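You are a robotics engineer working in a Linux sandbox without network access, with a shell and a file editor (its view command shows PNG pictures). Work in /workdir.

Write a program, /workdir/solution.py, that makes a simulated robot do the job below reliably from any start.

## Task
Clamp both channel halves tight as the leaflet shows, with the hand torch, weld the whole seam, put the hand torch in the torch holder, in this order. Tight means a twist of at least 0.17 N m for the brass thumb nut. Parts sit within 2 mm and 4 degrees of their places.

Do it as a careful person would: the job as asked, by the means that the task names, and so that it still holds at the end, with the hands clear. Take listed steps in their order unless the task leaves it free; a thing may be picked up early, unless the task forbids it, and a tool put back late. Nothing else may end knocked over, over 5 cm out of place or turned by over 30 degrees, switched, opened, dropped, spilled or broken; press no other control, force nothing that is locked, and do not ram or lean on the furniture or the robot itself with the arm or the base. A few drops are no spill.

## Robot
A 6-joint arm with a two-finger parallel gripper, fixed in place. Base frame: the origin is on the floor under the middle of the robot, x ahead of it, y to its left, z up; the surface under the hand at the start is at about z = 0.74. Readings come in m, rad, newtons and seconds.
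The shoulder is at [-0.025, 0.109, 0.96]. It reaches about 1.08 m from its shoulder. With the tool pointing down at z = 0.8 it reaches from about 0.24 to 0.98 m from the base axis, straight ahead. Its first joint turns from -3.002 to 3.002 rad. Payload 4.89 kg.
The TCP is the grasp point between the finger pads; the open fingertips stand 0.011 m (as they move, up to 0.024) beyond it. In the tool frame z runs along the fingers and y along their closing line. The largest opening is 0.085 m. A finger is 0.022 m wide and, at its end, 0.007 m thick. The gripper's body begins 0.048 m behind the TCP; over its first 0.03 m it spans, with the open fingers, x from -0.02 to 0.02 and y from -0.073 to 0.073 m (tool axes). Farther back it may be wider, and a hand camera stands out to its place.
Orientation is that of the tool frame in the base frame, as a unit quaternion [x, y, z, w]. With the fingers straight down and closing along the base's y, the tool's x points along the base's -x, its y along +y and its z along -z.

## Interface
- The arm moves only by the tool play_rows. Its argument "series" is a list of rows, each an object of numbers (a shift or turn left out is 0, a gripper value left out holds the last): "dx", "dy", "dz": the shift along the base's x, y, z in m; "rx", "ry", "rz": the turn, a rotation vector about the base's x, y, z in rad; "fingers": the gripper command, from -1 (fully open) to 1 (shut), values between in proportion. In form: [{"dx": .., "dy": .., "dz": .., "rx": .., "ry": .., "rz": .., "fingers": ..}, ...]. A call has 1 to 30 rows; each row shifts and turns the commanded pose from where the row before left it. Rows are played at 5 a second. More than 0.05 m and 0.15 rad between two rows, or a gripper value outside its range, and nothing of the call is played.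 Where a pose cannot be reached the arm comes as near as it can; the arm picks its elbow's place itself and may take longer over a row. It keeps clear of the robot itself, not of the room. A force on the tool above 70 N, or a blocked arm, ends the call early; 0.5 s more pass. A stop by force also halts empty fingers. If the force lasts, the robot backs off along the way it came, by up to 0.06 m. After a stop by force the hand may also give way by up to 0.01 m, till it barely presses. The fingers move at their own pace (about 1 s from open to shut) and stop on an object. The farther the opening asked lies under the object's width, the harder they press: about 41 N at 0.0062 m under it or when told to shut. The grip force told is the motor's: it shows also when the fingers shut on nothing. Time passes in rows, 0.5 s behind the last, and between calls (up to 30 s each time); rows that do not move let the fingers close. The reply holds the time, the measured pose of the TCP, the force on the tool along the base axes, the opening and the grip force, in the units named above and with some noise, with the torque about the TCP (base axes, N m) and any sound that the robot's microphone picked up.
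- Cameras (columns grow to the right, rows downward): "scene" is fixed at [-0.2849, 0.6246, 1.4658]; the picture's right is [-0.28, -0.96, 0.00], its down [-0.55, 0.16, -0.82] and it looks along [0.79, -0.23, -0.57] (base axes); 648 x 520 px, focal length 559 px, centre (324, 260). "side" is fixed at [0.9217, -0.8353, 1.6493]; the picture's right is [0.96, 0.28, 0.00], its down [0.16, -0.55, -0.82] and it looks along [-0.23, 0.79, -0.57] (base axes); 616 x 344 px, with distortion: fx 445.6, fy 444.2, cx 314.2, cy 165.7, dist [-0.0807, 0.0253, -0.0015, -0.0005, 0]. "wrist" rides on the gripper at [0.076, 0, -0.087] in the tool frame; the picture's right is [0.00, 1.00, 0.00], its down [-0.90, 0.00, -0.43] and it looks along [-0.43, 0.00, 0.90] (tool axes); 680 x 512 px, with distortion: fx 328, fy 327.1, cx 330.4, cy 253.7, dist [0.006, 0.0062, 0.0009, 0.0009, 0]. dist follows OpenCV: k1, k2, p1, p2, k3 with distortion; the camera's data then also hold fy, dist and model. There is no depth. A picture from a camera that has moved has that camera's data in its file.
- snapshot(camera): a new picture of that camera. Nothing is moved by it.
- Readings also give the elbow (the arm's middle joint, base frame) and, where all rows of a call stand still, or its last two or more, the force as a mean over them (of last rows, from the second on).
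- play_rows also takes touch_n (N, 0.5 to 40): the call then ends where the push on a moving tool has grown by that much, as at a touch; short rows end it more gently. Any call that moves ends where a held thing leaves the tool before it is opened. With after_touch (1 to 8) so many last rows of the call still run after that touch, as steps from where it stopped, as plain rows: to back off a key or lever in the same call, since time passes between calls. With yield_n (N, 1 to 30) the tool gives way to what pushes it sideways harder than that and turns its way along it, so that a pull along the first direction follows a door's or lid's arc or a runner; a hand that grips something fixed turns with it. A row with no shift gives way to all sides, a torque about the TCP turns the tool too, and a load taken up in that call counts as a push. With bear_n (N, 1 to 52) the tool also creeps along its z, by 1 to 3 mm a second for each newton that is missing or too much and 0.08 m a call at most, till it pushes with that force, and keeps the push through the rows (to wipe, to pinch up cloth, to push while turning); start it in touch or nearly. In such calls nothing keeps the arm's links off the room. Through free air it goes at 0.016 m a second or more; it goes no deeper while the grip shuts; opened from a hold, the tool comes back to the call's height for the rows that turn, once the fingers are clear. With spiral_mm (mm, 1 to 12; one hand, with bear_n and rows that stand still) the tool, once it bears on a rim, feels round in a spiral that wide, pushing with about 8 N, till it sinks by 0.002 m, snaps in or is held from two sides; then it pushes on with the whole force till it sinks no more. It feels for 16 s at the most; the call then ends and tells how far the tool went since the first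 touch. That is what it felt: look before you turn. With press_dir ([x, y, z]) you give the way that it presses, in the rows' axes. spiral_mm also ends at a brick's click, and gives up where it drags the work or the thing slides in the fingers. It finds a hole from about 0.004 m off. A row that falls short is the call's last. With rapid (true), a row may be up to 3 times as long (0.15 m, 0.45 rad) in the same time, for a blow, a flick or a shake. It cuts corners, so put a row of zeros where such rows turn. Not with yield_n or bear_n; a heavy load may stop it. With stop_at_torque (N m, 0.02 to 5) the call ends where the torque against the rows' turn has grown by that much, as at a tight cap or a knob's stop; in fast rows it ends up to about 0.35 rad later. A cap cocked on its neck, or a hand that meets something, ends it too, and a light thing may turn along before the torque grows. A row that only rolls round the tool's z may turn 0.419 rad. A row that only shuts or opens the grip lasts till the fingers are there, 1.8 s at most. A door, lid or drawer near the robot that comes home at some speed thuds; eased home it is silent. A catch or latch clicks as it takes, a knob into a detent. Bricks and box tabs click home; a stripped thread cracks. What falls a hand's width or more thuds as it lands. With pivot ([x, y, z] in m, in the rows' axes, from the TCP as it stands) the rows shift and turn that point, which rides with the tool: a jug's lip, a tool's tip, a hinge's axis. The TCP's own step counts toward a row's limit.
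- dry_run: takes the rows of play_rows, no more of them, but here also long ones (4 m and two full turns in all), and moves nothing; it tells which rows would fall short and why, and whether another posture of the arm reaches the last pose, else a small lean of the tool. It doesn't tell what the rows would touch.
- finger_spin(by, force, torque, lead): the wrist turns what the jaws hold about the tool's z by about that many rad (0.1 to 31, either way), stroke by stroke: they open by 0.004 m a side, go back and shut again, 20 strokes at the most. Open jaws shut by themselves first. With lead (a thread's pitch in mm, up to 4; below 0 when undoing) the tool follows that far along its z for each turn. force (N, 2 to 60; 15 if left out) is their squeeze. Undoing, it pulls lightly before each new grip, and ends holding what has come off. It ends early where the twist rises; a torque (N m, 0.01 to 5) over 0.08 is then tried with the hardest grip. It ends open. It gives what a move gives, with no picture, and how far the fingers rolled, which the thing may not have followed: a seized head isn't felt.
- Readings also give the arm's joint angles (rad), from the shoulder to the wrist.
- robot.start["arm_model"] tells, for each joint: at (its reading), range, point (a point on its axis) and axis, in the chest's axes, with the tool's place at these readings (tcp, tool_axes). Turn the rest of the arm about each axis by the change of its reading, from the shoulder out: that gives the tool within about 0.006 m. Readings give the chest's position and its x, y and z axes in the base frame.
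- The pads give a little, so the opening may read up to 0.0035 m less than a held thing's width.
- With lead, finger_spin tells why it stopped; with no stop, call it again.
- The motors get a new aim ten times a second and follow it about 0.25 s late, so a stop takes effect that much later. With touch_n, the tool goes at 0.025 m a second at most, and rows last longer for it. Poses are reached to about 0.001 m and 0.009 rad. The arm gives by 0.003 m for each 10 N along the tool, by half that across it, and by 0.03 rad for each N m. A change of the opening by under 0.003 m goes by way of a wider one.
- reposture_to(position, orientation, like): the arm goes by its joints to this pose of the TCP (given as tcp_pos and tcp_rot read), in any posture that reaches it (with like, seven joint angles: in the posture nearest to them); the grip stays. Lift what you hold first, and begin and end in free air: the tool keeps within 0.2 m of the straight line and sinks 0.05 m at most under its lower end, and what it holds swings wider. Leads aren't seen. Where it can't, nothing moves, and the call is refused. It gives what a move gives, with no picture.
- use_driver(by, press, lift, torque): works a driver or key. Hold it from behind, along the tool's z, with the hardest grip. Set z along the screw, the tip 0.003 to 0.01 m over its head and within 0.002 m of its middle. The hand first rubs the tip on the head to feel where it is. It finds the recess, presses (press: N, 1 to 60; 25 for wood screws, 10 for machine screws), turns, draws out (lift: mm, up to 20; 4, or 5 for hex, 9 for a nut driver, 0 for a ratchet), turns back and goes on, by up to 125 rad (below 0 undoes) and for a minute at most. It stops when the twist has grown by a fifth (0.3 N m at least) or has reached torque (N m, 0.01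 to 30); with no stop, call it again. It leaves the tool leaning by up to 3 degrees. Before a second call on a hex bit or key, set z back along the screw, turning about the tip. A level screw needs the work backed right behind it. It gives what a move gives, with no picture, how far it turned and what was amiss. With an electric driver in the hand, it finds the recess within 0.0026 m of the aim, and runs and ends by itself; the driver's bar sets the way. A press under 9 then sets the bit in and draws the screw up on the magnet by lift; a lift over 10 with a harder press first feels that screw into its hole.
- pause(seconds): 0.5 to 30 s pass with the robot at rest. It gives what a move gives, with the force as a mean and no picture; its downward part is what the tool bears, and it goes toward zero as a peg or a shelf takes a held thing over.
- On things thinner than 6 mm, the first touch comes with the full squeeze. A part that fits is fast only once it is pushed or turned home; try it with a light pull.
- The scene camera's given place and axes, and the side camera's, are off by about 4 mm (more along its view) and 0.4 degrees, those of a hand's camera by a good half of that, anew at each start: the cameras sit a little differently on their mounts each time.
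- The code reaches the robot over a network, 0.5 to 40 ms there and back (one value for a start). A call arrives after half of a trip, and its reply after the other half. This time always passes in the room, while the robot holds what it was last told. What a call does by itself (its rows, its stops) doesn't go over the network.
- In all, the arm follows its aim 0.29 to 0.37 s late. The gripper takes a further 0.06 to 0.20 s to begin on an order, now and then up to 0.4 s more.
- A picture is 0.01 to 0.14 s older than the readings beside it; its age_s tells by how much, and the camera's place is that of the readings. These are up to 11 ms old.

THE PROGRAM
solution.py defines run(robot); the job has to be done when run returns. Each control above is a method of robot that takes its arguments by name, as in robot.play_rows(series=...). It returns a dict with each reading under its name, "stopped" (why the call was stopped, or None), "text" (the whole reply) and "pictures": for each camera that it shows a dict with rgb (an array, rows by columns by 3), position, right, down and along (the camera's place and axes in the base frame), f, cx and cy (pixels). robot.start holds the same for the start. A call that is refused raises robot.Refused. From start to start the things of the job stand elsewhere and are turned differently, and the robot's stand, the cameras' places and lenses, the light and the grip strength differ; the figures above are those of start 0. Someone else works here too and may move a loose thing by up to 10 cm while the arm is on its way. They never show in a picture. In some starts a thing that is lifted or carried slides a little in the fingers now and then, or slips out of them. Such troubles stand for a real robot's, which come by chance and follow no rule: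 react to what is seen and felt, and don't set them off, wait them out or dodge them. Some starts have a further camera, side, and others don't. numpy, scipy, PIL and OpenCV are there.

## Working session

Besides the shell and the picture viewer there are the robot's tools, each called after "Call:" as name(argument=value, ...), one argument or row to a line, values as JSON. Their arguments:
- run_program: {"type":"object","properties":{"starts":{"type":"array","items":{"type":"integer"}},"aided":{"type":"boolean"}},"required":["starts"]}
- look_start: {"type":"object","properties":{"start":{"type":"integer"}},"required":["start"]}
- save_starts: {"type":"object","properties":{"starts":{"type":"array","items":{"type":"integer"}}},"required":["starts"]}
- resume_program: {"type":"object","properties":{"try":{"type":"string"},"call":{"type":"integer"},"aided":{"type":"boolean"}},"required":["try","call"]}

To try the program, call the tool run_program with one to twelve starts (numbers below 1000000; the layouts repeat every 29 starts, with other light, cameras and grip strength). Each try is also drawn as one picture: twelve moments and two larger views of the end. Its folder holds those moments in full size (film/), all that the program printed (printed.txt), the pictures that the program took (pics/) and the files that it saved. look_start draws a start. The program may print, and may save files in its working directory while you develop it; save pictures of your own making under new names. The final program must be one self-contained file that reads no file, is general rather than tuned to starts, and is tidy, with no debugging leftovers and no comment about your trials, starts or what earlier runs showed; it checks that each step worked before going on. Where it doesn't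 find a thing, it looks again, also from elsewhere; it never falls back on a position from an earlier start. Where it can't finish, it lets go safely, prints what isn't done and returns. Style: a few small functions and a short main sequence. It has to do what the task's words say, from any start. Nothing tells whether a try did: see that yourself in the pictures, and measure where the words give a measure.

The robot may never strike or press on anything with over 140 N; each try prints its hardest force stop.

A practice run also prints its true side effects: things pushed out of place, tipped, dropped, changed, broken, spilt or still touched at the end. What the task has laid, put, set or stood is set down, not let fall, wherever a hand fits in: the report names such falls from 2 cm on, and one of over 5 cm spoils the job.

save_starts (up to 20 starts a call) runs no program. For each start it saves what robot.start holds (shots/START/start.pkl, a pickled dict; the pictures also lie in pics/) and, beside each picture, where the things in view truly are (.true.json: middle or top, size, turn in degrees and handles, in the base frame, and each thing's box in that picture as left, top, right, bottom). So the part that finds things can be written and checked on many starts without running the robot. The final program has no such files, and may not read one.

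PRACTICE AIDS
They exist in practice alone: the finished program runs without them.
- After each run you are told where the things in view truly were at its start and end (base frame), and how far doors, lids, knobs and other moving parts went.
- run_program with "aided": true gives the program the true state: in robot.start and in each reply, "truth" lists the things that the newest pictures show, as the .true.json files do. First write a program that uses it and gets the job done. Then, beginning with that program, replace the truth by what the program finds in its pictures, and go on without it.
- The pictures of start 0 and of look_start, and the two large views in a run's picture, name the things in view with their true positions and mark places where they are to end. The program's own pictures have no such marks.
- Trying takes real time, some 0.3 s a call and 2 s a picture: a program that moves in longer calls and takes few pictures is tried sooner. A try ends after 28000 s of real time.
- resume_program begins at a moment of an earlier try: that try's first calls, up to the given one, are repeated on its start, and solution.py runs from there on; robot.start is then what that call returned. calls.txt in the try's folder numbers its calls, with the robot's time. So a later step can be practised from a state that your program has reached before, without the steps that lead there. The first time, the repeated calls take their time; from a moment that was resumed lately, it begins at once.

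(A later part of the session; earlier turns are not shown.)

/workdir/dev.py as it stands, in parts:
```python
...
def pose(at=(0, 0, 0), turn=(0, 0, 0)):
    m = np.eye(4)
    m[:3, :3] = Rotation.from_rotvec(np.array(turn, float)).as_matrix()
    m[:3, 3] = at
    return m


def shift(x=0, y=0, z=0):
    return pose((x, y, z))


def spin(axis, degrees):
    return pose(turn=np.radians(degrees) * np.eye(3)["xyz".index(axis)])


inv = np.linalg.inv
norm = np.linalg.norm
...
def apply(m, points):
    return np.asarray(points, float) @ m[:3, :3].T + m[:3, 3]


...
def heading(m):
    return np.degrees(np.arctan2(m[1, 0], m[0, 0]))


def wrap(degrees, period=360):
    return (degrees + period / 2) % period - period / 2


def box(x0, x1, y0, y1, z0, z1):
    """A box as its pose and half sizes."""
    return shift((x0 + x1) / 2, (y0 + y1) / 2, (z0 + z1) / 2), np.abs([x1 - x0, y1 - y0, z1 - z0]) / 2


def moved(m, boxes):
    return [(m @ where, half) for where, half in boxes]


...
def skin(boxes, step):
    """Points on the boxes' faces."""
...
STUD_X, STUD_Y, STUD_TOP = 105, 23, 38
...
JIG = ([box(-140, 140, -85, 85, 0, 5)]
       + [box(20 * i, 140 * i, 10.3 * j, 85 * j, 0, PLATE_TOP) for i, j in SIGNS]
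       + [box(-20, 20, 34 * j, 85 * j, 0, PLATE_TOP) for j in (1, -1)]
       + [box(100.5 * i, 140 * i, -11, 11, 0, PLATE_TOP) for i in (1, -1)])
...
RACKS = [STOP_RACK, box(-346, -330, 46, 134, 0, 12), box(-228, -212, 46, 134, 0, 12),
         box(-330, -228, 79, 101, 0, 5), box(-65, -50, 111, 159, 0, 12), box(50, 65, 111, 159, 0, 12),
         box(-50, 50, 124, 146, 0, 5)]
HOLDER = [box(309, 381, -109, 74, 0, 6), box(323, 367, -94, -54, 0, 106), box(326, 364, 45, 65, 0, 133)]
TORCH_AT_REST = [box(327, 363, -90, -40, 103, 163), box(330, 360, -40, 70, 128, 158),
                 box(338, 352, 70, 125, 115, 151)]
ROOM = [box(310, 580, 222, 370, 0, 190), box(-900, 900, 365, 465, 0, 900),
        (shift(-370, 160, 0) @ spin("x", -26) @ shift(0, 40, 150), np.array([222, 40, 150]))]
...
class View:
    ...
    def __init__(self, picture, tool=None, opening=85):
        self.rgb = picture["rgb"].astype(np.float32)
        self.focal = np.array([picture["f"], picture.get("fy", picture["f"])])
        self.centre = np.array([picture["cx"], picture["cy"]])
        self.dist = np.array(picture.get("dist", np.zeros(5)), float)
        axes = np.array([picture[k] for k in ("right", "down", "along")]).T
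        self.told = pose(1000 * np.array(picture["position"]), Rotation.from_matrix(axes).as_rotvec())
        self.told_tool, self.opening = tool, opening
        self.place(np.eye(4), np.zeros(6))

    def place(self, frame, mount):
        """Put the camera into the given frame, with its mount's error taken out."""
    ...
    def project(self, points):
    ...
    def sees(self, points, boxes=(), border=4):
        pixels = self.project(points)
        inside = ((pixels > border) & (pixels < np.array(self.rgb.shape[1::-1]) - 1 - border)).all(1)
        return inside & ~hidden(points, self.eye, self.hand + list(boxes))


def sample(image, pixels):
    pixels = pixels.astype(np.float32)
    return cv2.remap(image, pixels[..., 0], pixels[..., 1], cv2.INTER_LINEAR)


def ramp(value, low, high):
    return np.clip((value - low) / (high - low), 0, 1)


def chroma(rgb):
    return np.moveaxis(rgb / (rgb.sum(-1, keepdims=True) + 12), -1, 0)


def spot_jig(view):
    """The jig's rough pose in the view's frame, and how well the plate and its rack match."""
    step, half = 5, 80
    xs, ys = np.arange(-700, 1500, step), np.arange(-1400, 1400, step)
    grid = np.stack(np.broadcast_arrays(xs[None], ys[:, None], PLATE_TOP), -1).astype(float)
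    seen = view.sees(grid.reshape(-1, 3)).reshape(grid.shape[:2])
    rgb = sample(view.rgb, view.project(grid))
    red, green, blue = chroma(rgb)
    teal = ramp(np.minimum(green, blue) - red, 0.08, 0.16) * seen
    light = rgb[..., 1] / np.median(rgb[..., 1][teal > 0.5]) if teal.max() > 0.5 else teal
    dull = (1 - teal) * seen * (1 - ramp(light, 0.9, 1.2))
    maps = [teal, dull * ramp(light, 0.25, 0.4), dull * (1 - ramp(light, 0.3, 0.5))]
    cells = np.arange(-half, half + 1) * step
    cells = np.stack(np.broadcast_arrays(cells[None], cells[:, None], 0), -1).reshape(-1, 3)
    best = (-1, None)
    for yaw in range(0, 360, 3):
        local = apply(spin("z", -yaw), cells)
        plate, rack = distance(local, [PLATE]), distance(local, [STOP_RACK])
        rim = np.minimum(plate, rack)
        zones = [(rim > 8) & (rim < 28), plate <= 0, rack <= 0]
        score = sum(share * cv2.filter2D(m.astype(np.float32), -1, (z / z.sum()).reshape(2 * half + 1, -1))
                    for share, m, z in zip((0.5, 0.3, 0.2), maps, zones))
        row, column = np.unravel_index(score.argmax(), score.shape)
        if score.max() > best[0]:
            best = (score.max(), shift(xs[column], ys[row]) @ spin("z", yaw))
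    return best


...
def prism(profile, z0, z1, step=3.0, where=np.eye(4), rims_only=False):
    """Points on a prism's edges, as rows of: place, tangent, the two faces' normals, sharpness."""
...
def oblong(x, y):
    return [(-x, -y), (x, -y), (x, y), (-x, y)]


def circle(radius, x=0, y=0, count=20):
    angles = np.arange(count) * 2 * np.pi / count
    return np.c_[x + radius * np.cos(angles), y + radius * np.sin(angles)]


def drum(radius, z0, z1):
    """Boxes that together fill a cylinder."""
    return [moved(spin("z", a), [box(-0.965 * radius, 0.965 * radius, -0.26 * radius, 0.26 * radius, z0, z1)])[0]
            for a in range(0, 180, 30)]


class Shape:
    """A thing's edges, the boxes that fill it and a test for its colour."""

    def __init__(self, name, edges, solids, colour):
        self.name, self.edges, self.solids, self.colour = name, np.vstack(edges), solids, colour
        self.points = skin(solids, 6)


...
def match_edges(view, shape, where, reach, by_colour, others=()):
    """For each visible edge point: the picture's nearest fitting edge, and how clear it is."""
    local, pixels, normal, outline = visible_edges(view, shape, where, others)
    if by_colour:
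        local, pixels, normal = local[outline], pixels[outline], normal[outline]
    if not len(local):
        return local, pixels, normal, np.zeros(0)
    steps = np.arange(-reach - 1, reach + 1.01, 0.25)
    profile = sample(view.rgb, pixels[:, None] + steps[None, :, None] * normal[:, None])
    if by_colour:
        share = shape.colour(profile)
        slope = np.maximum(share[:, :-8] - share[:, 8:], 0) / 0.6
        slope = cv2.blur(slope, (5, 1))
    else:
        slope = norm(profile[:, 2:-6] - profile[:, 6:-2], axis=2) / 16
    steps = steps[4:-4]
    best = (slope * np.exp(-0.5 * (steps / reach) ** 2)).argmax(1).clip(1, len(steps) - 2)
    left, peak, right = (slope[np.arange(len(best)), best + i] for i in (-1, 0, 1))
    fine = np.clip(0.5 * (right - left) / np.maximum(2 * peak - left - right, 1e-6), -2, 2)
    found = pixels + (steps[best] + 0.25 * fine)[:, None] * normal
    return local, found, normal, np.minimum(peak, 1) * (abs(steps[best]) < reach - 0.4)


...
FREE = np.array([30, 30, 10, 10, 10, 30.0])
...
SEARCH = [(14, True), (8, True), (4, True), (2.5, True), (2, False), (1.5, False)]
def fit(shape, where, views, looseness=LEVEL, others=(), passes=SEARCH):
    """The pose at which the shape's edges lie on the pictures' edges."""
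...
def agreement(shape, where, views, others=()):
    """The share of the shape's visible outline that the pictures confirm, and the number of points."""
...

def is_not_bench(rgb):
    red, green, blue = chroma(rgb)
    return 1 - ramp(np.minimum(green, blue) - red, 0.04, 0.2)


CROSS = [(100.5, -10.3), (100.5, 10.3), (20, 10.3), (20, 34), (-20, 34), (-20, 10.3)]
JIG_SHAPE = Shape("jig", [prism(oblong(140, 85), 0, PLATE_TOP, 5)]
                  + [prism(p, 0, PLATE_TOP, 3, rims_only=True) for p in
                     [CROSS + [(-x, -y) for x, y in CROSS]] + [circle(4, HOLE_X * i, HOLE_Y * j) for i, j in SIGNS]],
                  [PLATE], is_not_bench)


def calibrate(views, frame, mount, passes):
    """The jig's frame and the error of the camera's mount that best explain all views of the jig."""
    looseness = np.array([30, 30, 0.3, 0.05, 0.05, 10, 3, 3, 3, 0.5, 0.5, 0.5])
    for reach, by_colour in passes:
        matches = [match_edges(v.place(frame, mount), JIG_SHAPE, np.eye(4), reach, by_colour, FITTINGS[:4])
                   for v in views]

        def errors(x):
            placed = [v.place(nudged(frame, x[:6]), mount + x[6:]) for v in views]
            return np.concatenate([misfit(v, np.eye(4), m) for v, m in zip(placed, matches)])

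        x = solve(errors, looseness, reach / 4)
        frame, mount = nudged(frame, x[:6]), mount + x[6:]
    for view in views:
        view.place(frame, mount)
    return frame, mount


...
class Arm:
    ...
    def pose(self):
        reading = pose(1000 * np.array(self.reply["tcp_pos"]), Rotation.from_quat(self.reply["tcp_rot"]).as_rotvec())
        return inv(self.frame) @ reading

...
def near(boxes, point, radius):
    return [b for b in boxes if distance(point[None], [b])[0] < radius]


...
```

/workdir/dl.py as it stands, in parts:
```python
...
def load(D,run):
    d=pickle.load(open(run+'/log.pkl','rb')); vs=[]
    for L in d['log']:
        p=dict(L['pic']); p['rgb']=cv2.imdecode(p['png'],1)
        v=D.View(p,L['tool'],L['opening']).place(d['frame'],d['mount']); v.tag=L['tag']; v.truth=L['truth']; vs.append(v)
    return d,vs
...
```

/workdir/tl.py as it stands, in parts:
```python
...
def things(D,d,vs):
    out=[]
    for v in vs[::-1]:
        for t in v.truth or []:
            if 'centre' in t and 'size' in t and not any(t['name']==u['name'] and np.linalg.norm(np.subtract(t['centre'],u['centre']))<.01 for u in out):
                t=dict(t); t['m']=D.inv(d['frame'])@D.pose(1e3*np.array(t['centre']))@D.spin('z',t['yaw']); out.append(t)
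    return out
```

View /workdir/v/a.png

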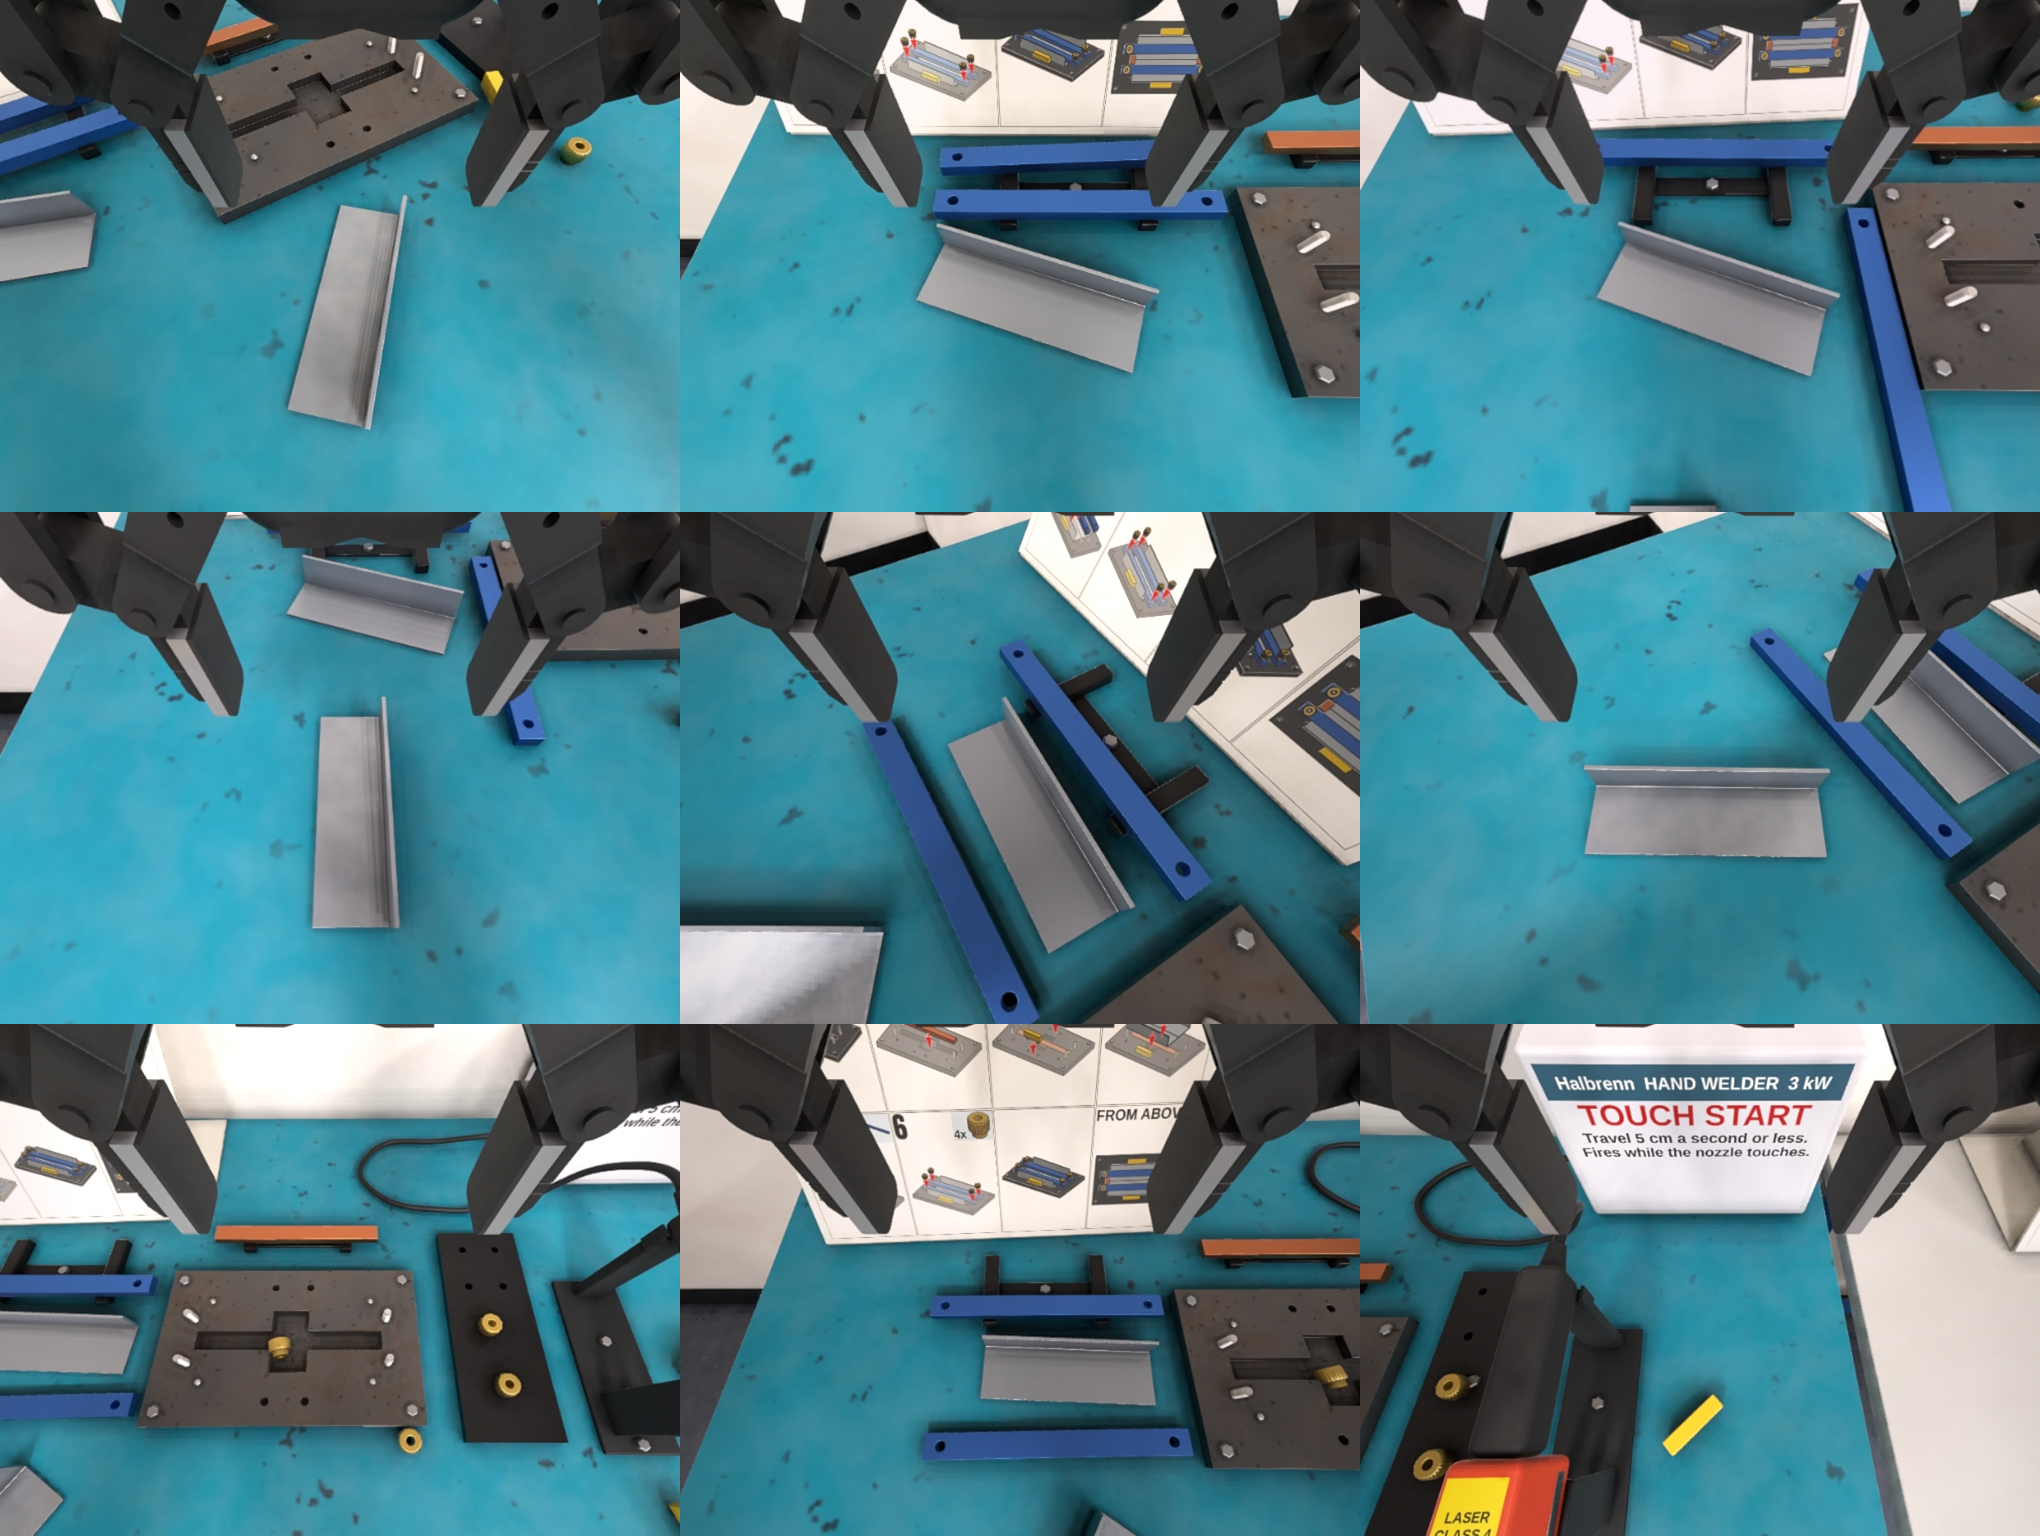

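```bash
cd /workdir; python3 - <<'E'
s=open('src/c_fit.py').read()
s=s.replace("looseness = np.array([30, 30, 0.3, 0.05, 0.05, 10, 3, 3, 3, 0.5, 0.5, 0.5])","looseness = np.array([30, 30, 0.3, 0.05, 0.05, 10, 4, 4, 8, 0.5, 0.5, 0.5])")
s=s.replace("share = shape.colour(profile)","share = shape.colour(profile * view.gain)")
open('src/c_fit.py','w').write(s)
s=open('src/b_view.py').read()
s=s.replace('''        self.told_tool, self.opening = tool, opening
''','''        self.told_tool, self.opening = tool, opening
        bench = self.rgb[is_not_bench(self.rgb) < 0.1]
        self.gain = 150 / np.median(bench[:, 1]) if len(bench) > 3000 else 1.0
''')
s=s.replace('''def spot_jig''','''def is_not_bench(rgb):
    red, green, blue = chroma(rgb)
    return np.maximum(1 - ramp(green - red, 0.04, 0.2), ramp(blue - green, 0.09, 0.15))


def is_blue(rgb):
    red, green, blue = chroma(rgb)
    return ramp(blue - green - 0.25 * np.maximum(green - red, 0), 0.03, 0.14)


def is_copper(rgb):
    red, green, blue = chroma(rgb)
    return ramp(red - green, 0.05, 0.17) * ramp(red - green - 0.8 * (green - blue), -0.02, 0.06)


def is_yellow(rgb):
    red, green, blue = chroma(rgb)
    return ramp(green - blue, 0.02, 0.12) * ramp(green - blue - 0.8 * (red - green), -0.03, 0.03)


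def is_steel(rgb):
    red, green, blue = chroma(rgb)
    return ((1 - ramp(blue - red, 0.06, 0.24)) * (1 - ramp(red - blue, 0.03, 0.08))
            * ramp(rgb[..., 2], 50, 105))


def spot_jig''')
open('src/b_view.py','w').write(s)
s=open('src/c_fit.py').read()
a=s.index('def is_not_bench'); b=s.index('CROSS =')
s=s[:a]+s[b:]
s=s.replace('''    def __init__(self, name, edges, solids, colour):
        self.name, self.edges, self.solids, self.colour = name, np.vstack(edges), solids, colour
        self.points = skin(solids, 6)
''','''    def __init__(self, name, edges, solids, colour, count=1, footprint=None, rests=(np.eye(4),)):
        self.name, self.edges, self.solids, self.colour = name, np.vstack(edges), solids, colour
        self.count, self.footprint, self.rests = count, footprint, rests
        self.points = skin(solids, 6)
''')
open('src/c_fit.py','w').write(s)
E
cat > src/e_parts.py <<'E'


# ---------------------------------------------------------------- the loose parts

SHEET = 2.0
ALONG_X = spin("z", 90) @ spin("x", 90)
L_PROFILE = [(-27.5, -16), (27.5, -16), (27.5, 16), (27.5 - SHEET, 16), (27.5 - SHEET, SHEET - 16), (-27.5, SHEET - 16)]
COPPER = Shape("copper backing bar", [prism(oblong(100, 10), -5, 5)], [box(-100, 100, -10, 10, -5, 5)],
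               is_copper, 1, (200, 20, 16), [np.eye(4), spin("x", 90)])
BAR = Shape("hold-down bar", [prism(oblong(120, 11), -6, 6)]
            + [prism(circle(4.7, x), -6, 6, rims_only=True) for x in (STUD_X, -STUD_X)],
            [box(-120, 120, -11, 11, -6, 6)], is_blue, 2, (240, 22, 12), [np.eye(4), spin("x", 90)])
STOP = Shape("side stop", [prism(oblong(30, 7), -7.5, 7.5, 1.5)],
             [box(-30, 30, -7, 7, -7.5, 7.5), box(17, 23, -3, 3, -15.5, -7.5), box(-23, -17, -3, 3, -15.5, -7.5)],
             is_yellow, 2, (60, 14, 16))
HALF = Shape("channel half", [prism(L_PROFILE, -85, 85, where=ALONG_X)],
             [box(-85, 85, -27.5, 27.5, -16, SHEET - 16), box(-85, 85, 27.5 - SHEET, 27.5, -16, 16)],
             is_steel, 2, (170, 55, 3), [np.eye(4), spin("z", 180)])
NUT = Shape("thumb nut", [prism(circle(10.6, count=32), -2.6, 8.6, 1.5), prism(circle(7.5, count=24), -9, -3, 1.5),
                          prism(circle(4, count=24), -9, 9, rims_only=True)],
            drum(10.6, -2.6, 8.6) + drum(7.5, -9, -2), is_yellow, 4, (21, 21, 13),
            [np.eye(4), spin("x", 180)] + [spin("z", a) @ spin("y", 90) for a in range(0, 360, 45)])
KINDS = (COPPER, BAR, HALF, STOP, NUT)


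class Part:
    def __init__(self, shape, where):
        self.shape, self.where, self.placed = shape, where, False

    @property
    def boxes(self):
        return moved(self.where, self.shape.solids)

    @property
    def at(self):
        return self.where[:3, 3]


def boxes_of(parts, but=None):
    return [b for part in parts if part is not but for b in part.boxes]


def covered(view, boxes, grow):
    """A mask of the picture's pixels that the boxes cover."""
    mask = np.zeros(view.rgb.shape[:2], np.uint8)
    for one in boxes:
        points = skin([one], max(one[1]) / 4)
        local = apply(inv(view.pose), points)
        points = points[(local[:, 2] > 5) & (norm(local[:, :2], axis=1) < 2.5 * local[:, 2])]
        if len(points) > 2:
            cv2.fillConvexPoly(mask, cv2.convexHull(view.project(points).round().astype(np.int32)), 1)
    return cv2.dilate(mask, np.ones((2 * grow + 1, 2 * grow + 1), np.uint8)) > 0


CELL = 2.0
GRID = np.stack(np.meshgrid(np.arange(-580, 580, CELL), np.arange(-420, 360, CELL)), -1)
SCREENS = ROOM + TORCH_AT_REST + HOLDER[1:]


def evidence(shape, views, known):
    """A map of the bench: how much the views show the shape's colour where no known part explains it."""
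    total, weight = np.zeros(GRID.shape[:2]), np.zeros(GRID.shape[:2])
    points = np.dstack([GRID, np.full(GRID.shape[:2], shape.footprint[2])])
    for view in views:
        usable = ~covered(view, view.hand + SCREENS, 3)
        share = shape.colour(view.rgb * view.gain) * usable * ~covered(view, boxes_of(known), 2)
        looks = sample(np.dstack([share, usable]).astype(np.float32), view.project(points))
        nearness = (300 / norm(points - view.eye, axis=2)) ** 4
        total += looks[..., 0] * nearness
        weight += looks[..., 1] * nearness
    return (total / (weight + 0.02)).astype(np.float32)


def best_spot(shape, shown):
    """Where the shape's footprint best fits the map: the match, and a level pose."""
    length, width, height = shape.footprint
    count, _, stats, _ = cv2.connectedComponentsWithStats((shown > 0.4).astype(np.uint8))
    size = int(length / 2 / CELL) + 6
    cells = np.stack(np.meshgrid(*[np.arange(-size, size + 1) * CELL] * 2), -1)
    best = (0, None)
    for yaw in range(0, 180, 180 if length == width else max(3, 500 // length)):
        gap = (abs(cells @ spin("z", yaw)[:2, :2]) - (length / 2, width / 2)).max(-1)
        inside, rim = gap <= 0, (gap > 3) & (gap < 9)
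        kernel = inside / inside.sum() - 0.6 * rim / rim.sum()
        for x, y, w, h, area in stats[1:]:
            if area * CELL ** 2 > 0.25 * length * width:
                score = cv2.filter2D(shown[y:y + h, x:x + w], -1, kernel, borderType=cv2.BORDER_CONSTANT)
                row, column = np.unravel_index(score.argmax(), score.shape)
                if score.max() > best[0]:
                    best = (score.max(), shift(*GRID[y + row, x + column], height) @ spin("z", yaw))
    return best


def settled(shape, where):
    """The pose let down on to what the station has under it."""
    points = apply(where, shape.points)
    floor = np.zeros(len(points))
    for place, half in JIG + RACKS + HOLDER[:1]:
        over = (abs(points[:, :2] - place[:2, 3]) < half[:2] - 4).all(1)
        floor[over] = np.maximum(floor[over], place[2, 3] + half[2])
    return shift(z=(floor - points[:, 2]).max()) @ where


def best_views(views, shape, where, others, most):
    points = apply(where, shape.points[::5])
    worth = [v.sees(points, others).mean() ** 2 / norm(v.eye - where[:3, 3]) for v in views]
    return [views[i] for i in np.argsort(worth)[::-1][:most] if worth[i] > 0]


def identify(shape, spot, views, parts):
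    """Try each way that the shape can rest at this spot. Returns the best one's agreement and pose."""
    others = SCREENS + near(boxes_of(parts), spot[:3, 3], 150)
    views = best_views(views, shape, spot, others, 4)
    tried = []
    for rest in shape.rests if views else ():
        where = fit(shape, settled(shape, spot @ rest), views, SLIDING, others, SEARCH[1:4])
        tried.append((agreement(shape, where, views, others)[0], len(tried), where))
    score, _, where = max(tried, default=(0, 0, spot))
    if score > 0.2:
        where = fit(shape, where, views, FREE, others, SEARCH[2:])
    return agreement(shape, where, views, others)[0] if views else 0, where


def discover(parts, views, kinds=KINDS):
    """Add the parts that the views show and the list lacks."""
    for shape in kinds:
        if sum(p.shape is shape for p in parts) >= shape.count:
            continue
        shown = evidence(shape, views, [p for p in parts if p.shape.colour is shape.colour])
        for _ in range(shape.count + 2):
            match, spot = best_spot(shape, shown)
            if match < 0.3 or sum(p.shape is shape for p in parts) >= shape.count:
                break
            score, where = identify(shape, spot, views, parts)
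            print("   ", shape.name, round(match, 2), round(score, 2), spot[:2, 3])
            if score > 0.45:
                parts.append(Part(shape, where))
            gap = (abs((GRID - spot[:2, 3]) @ spot[:2, :2]) - np.array(shape.footprint[:2]) / 2).max(-1)
            shown[gap < 3] = 0
E
sed -i 's/^LEVEL = /SLIDING = np.array([30, 30, 3, 0.001, 0.001, 30.0])\nLEVEL = /' src/c_fit.py
cat src/[a-e]_*.py > dev.py; cat > t3.py <<'E'
import dev as D; from dev import *; from dl import *; from tl import *
import time,sys
np.set_printoptions(precision=1,suppress=True,linewidth=200)
key={'copper':COPPER,'blue':BAR,'steel':HALF,'side':STOP,'brass':NUT}
for run in ['runs/005_start13','runs/005_start2']+sorted(glob.glob('runs/006_*')):
    d,vs=load(D,run); T=things(D,d,vs[:14]); parts=[]; t0=time.time()
    discover(parts,vs[:14]); print(run,len(parts),round(time.time()-t0,1))
    for t in T:
        sh=key.get(t['name'].split()[0])
        if not sh: continue
        c=[p for p in parts if p.shape is sh]
        if not c: print('MISSING',t['name']); continue
        p=min(c,key=lambda p:norm(p.at-t['m'][:3,3]))
        e=p.at-t['m'][:3,3]-(0,0,4*(sh is STOP)); tilt=np.degrees(np.arccos(p.where[2,2]))
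        print(f"  {sh.name:20s}",t['m'][:3,3],e,f"yaw {wrap(heading(p.where)-heading(t['m']),360 if sh is HALF else 180):.1f}" if sh is not NUT else '',f"tilt {tilt:.1f} / {t['tilt']}")
E
python3 t3.py > v/t3.txt; head -75 v/t3.txt
```

```text
    copper backing bar 0.91 0.65 [ -2. 138.]
    hold-down bar 0.87 0.78 [-282.   68.]
    hold-down bar 0.83 0.93 [-282.  120.]
    channel half 0.84 0.99 [-320.  -14.]
    channel half 0.82 0.87 [ -78. -200.]
    side stop 0.88 0.65 [160. -94.]
    side stop 0.84 0.92 [350. 132.]
    thumb nut 0.85 0.89 [ 338. -122.]
    thumb nut 0.84 0.97 [ 176. -182.]
    thumb nut 0.81 0.75 [298.  -2.]
    thumb nut 0.76 0.94 [ 100. -168.]
runs/005_start13 11 14.0
  copper backing bar   [  0.4 136.2  16.7] [-0.7  0.8 -3.1] yaw -0.0 tilt 15.7 / 0
  side stop            [159.1 -93.   10.8] [-0.1 -1.3  1. ] yaw -0.0 tilt 1.3 / 0
  channel half         [ -78.1 -199.7   16. ] [-0.4 -1.2  1. ] yaw 0.1 tilt 0.5 / 0
  hold-down bar        [-279.7   65.6   17.9] [-0.4 -1.2  0.1] yaw 0.0 tilt 0.7 / 0
  side stop            [350.4 132.7  10.5] [-0.3 -1.   0.8] yaw 0.1 tilt 2.0 / 0
  channel half         [-320.8  -14.3   16. ] [ 0.1 -1.2  1.6] yaw 0.4 tilt 0.1 / 0
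  hold-down bar        [-280.6  118.6   17.9] [-0.3 -1.8  0.4] yaw 0.3 tilt 1.6 / 0
  thumb nut            [ 339.  -122.3    8.7] [-0.6 -0.7  0.6]  tilt 2.5 / 0
  thumb nut            [ 175.9 -182.1    8.8] [ 0.  -0.9  0.3]  tilt 1.5 / 0
  thumb nut            [299.2  -1.3  11.6] [-0.3 -0.2  2.3]  tilt 175.0 / 161
  thumb nut            [ 100.  -167.     8.9] [-0.4 -0.9  0.7]  tilt 2.0 / 0
    copper backing bar 0.9 0.65 [ -2. 138.]
    hold-down bar 0.9 0.95 [-282.  120.]
    hold-down bar 0.55 0.81 [   6. -152.]
    channel half 0.86 0.73 [-328. -190.]
    channel half 0.82 0.95 [-238.  -16.]
    side stop 0.91 0.94 [ 218. -176.]
    side stop 0.85 0.74 [292. -14.]
    thumb nut 0.9 0.39 [-62.   2.]
    thumb nut 0.88 0.69 [164.  54.]
    thumb nut 0.85 0.47 [168. -12.]
    thumb nut 0.82 0.93 [400. -86.]
runs/005_start2 10 12.6
  copper backing bar   [ -0.5 134.   16.4] [ 0.6  2.8 -2.6] yaw 0.0 tilt 15.5 / 0
  side stop            [ 216.6 -177.    11.2] [0.3 0.6 0.8] yaw -0.3 tilt 1.3 / 0
  channel half         [-328.4 -192.2   15.7] [0.7 1.7 2.6] yaw 0.4 tilt 3.0 / 0
  hold-down bar        [   4.6 -158.1    6. ] [ 0.3  1.2 -0.1] yaw -0.2 tilt 1.2 / 0
  side stop            [290.6 -15.9  11. ] [0.4 1.1 1. ] yaw 0.1 tilt 2.4 / 0
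  channel half         [-238.4  -18.2   15.4] [-0.   0.5  1.6] yaw 0.6 tilt 0.4 / 0
  hold-down bar        [-280.5  114.8   17.1] [0.5 0.9 0.8] yaw 0.0 tilt 1.0 / 0
  thumb nut            [399.6 -87.9   9.3] [-0.2  1.4  0.2]  tilt 4.6 / 0
  thumb nut            [166.6 -14.   10.9] [-0.9  0.8  2.3]  tilt 96.7 / 90
  thumb nut            [-62.5  -2.1  15.6] [228.1 -11.1  -2.4]  tilt 96.7 / 15
  thumb nut            [162.5  53.   10.7] [-0.1  1.7  0.6]  tilt 88.5 / 90
    copper backing bar 0.89 0.62 [ -2. 138.]
    hold-down bar 0.91 0.85 [-282.   68.]
    hold-down bar 0.9 0.99 [-216. -290.]
    channel half 0.83 0.99 [-288.   -6.]
    channel half 0.72 0.75 [  32. -248.]
    side stop 0.95 0.99 [476.  48.]
    side stop 0.73 0.27 [224. 110.]
    side stop 0.74 0.22 [232. 126.]
    side stop 0.41 0.09 [-90.   4.]
    thumb nut 0.94 0.45 [-88.   2.]
    thumb nut 0.85 0.95 [ 166. -142.]
    thumb nut 0.84 0.96 [ 282. -156.]
    thumb nut 0.76 0.5 [204. 116.]
    thumb nut 0.76 0.2 [230. 116.]
    thumb nut 0.79 0.47 [254. 118.]
runs/006_start1 10 17.1
  copper backing bar   [ -0.1 133.7  16.6] [-0.   4.2 -3.8] yaw 0.1 tilt 15.1 / 0
  side stop            [475.6  45.6  10.9] [0.3 1.5 0.8] yaw 0.2 tilt 1.0 / 0
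  channel half         [  30.8 -248.9   16. ] [0.1 0.7 2.3] yaw 0.5 tilt 0.4 / 0
  hold-down bar        [-280.3   63.6   17.5] [ 0.1  1.5 -0.1] yaw -0.0 tilt 1.9 / 0
  side stop            [224.7 113.4  14.7] [251.2 -66.3  -2.9] yaw -75.8 tilt 1.0 / 0
  channel half         [-289.6   -9.2   15.5] [0.3 0.9 2.3] yaw 0.1 tilt 0.1 / 0
  hold-down bar        [-216.7 -290.8    5.9] [ 0.5  1.2 -0.7] yaw -0.3 tilt 0.9 / 0
  thumb nut            [-87.4  -1.2  15.6] [ 253.1 -140.9   -6.3]  tilt 0.9 / 15
  thumb nut            [  98.3 -131.     8.9] [ 67.5 -11.1   0.4]  tilt 0.9 / 0
  thumb nut            [ 165.4 -143.2    9. ] [0.3 1.1 0.4]  tilt 0.9 / 0
  thumb nut            [ 281.4 -159.     9. ] [0.3 2.  0.4]  tilt 1.9 / 0
    copper backing bar 0.91 0.63 [  0. 138.]
    hold-down bar 0.9 0.77 [-282.   68.]
```

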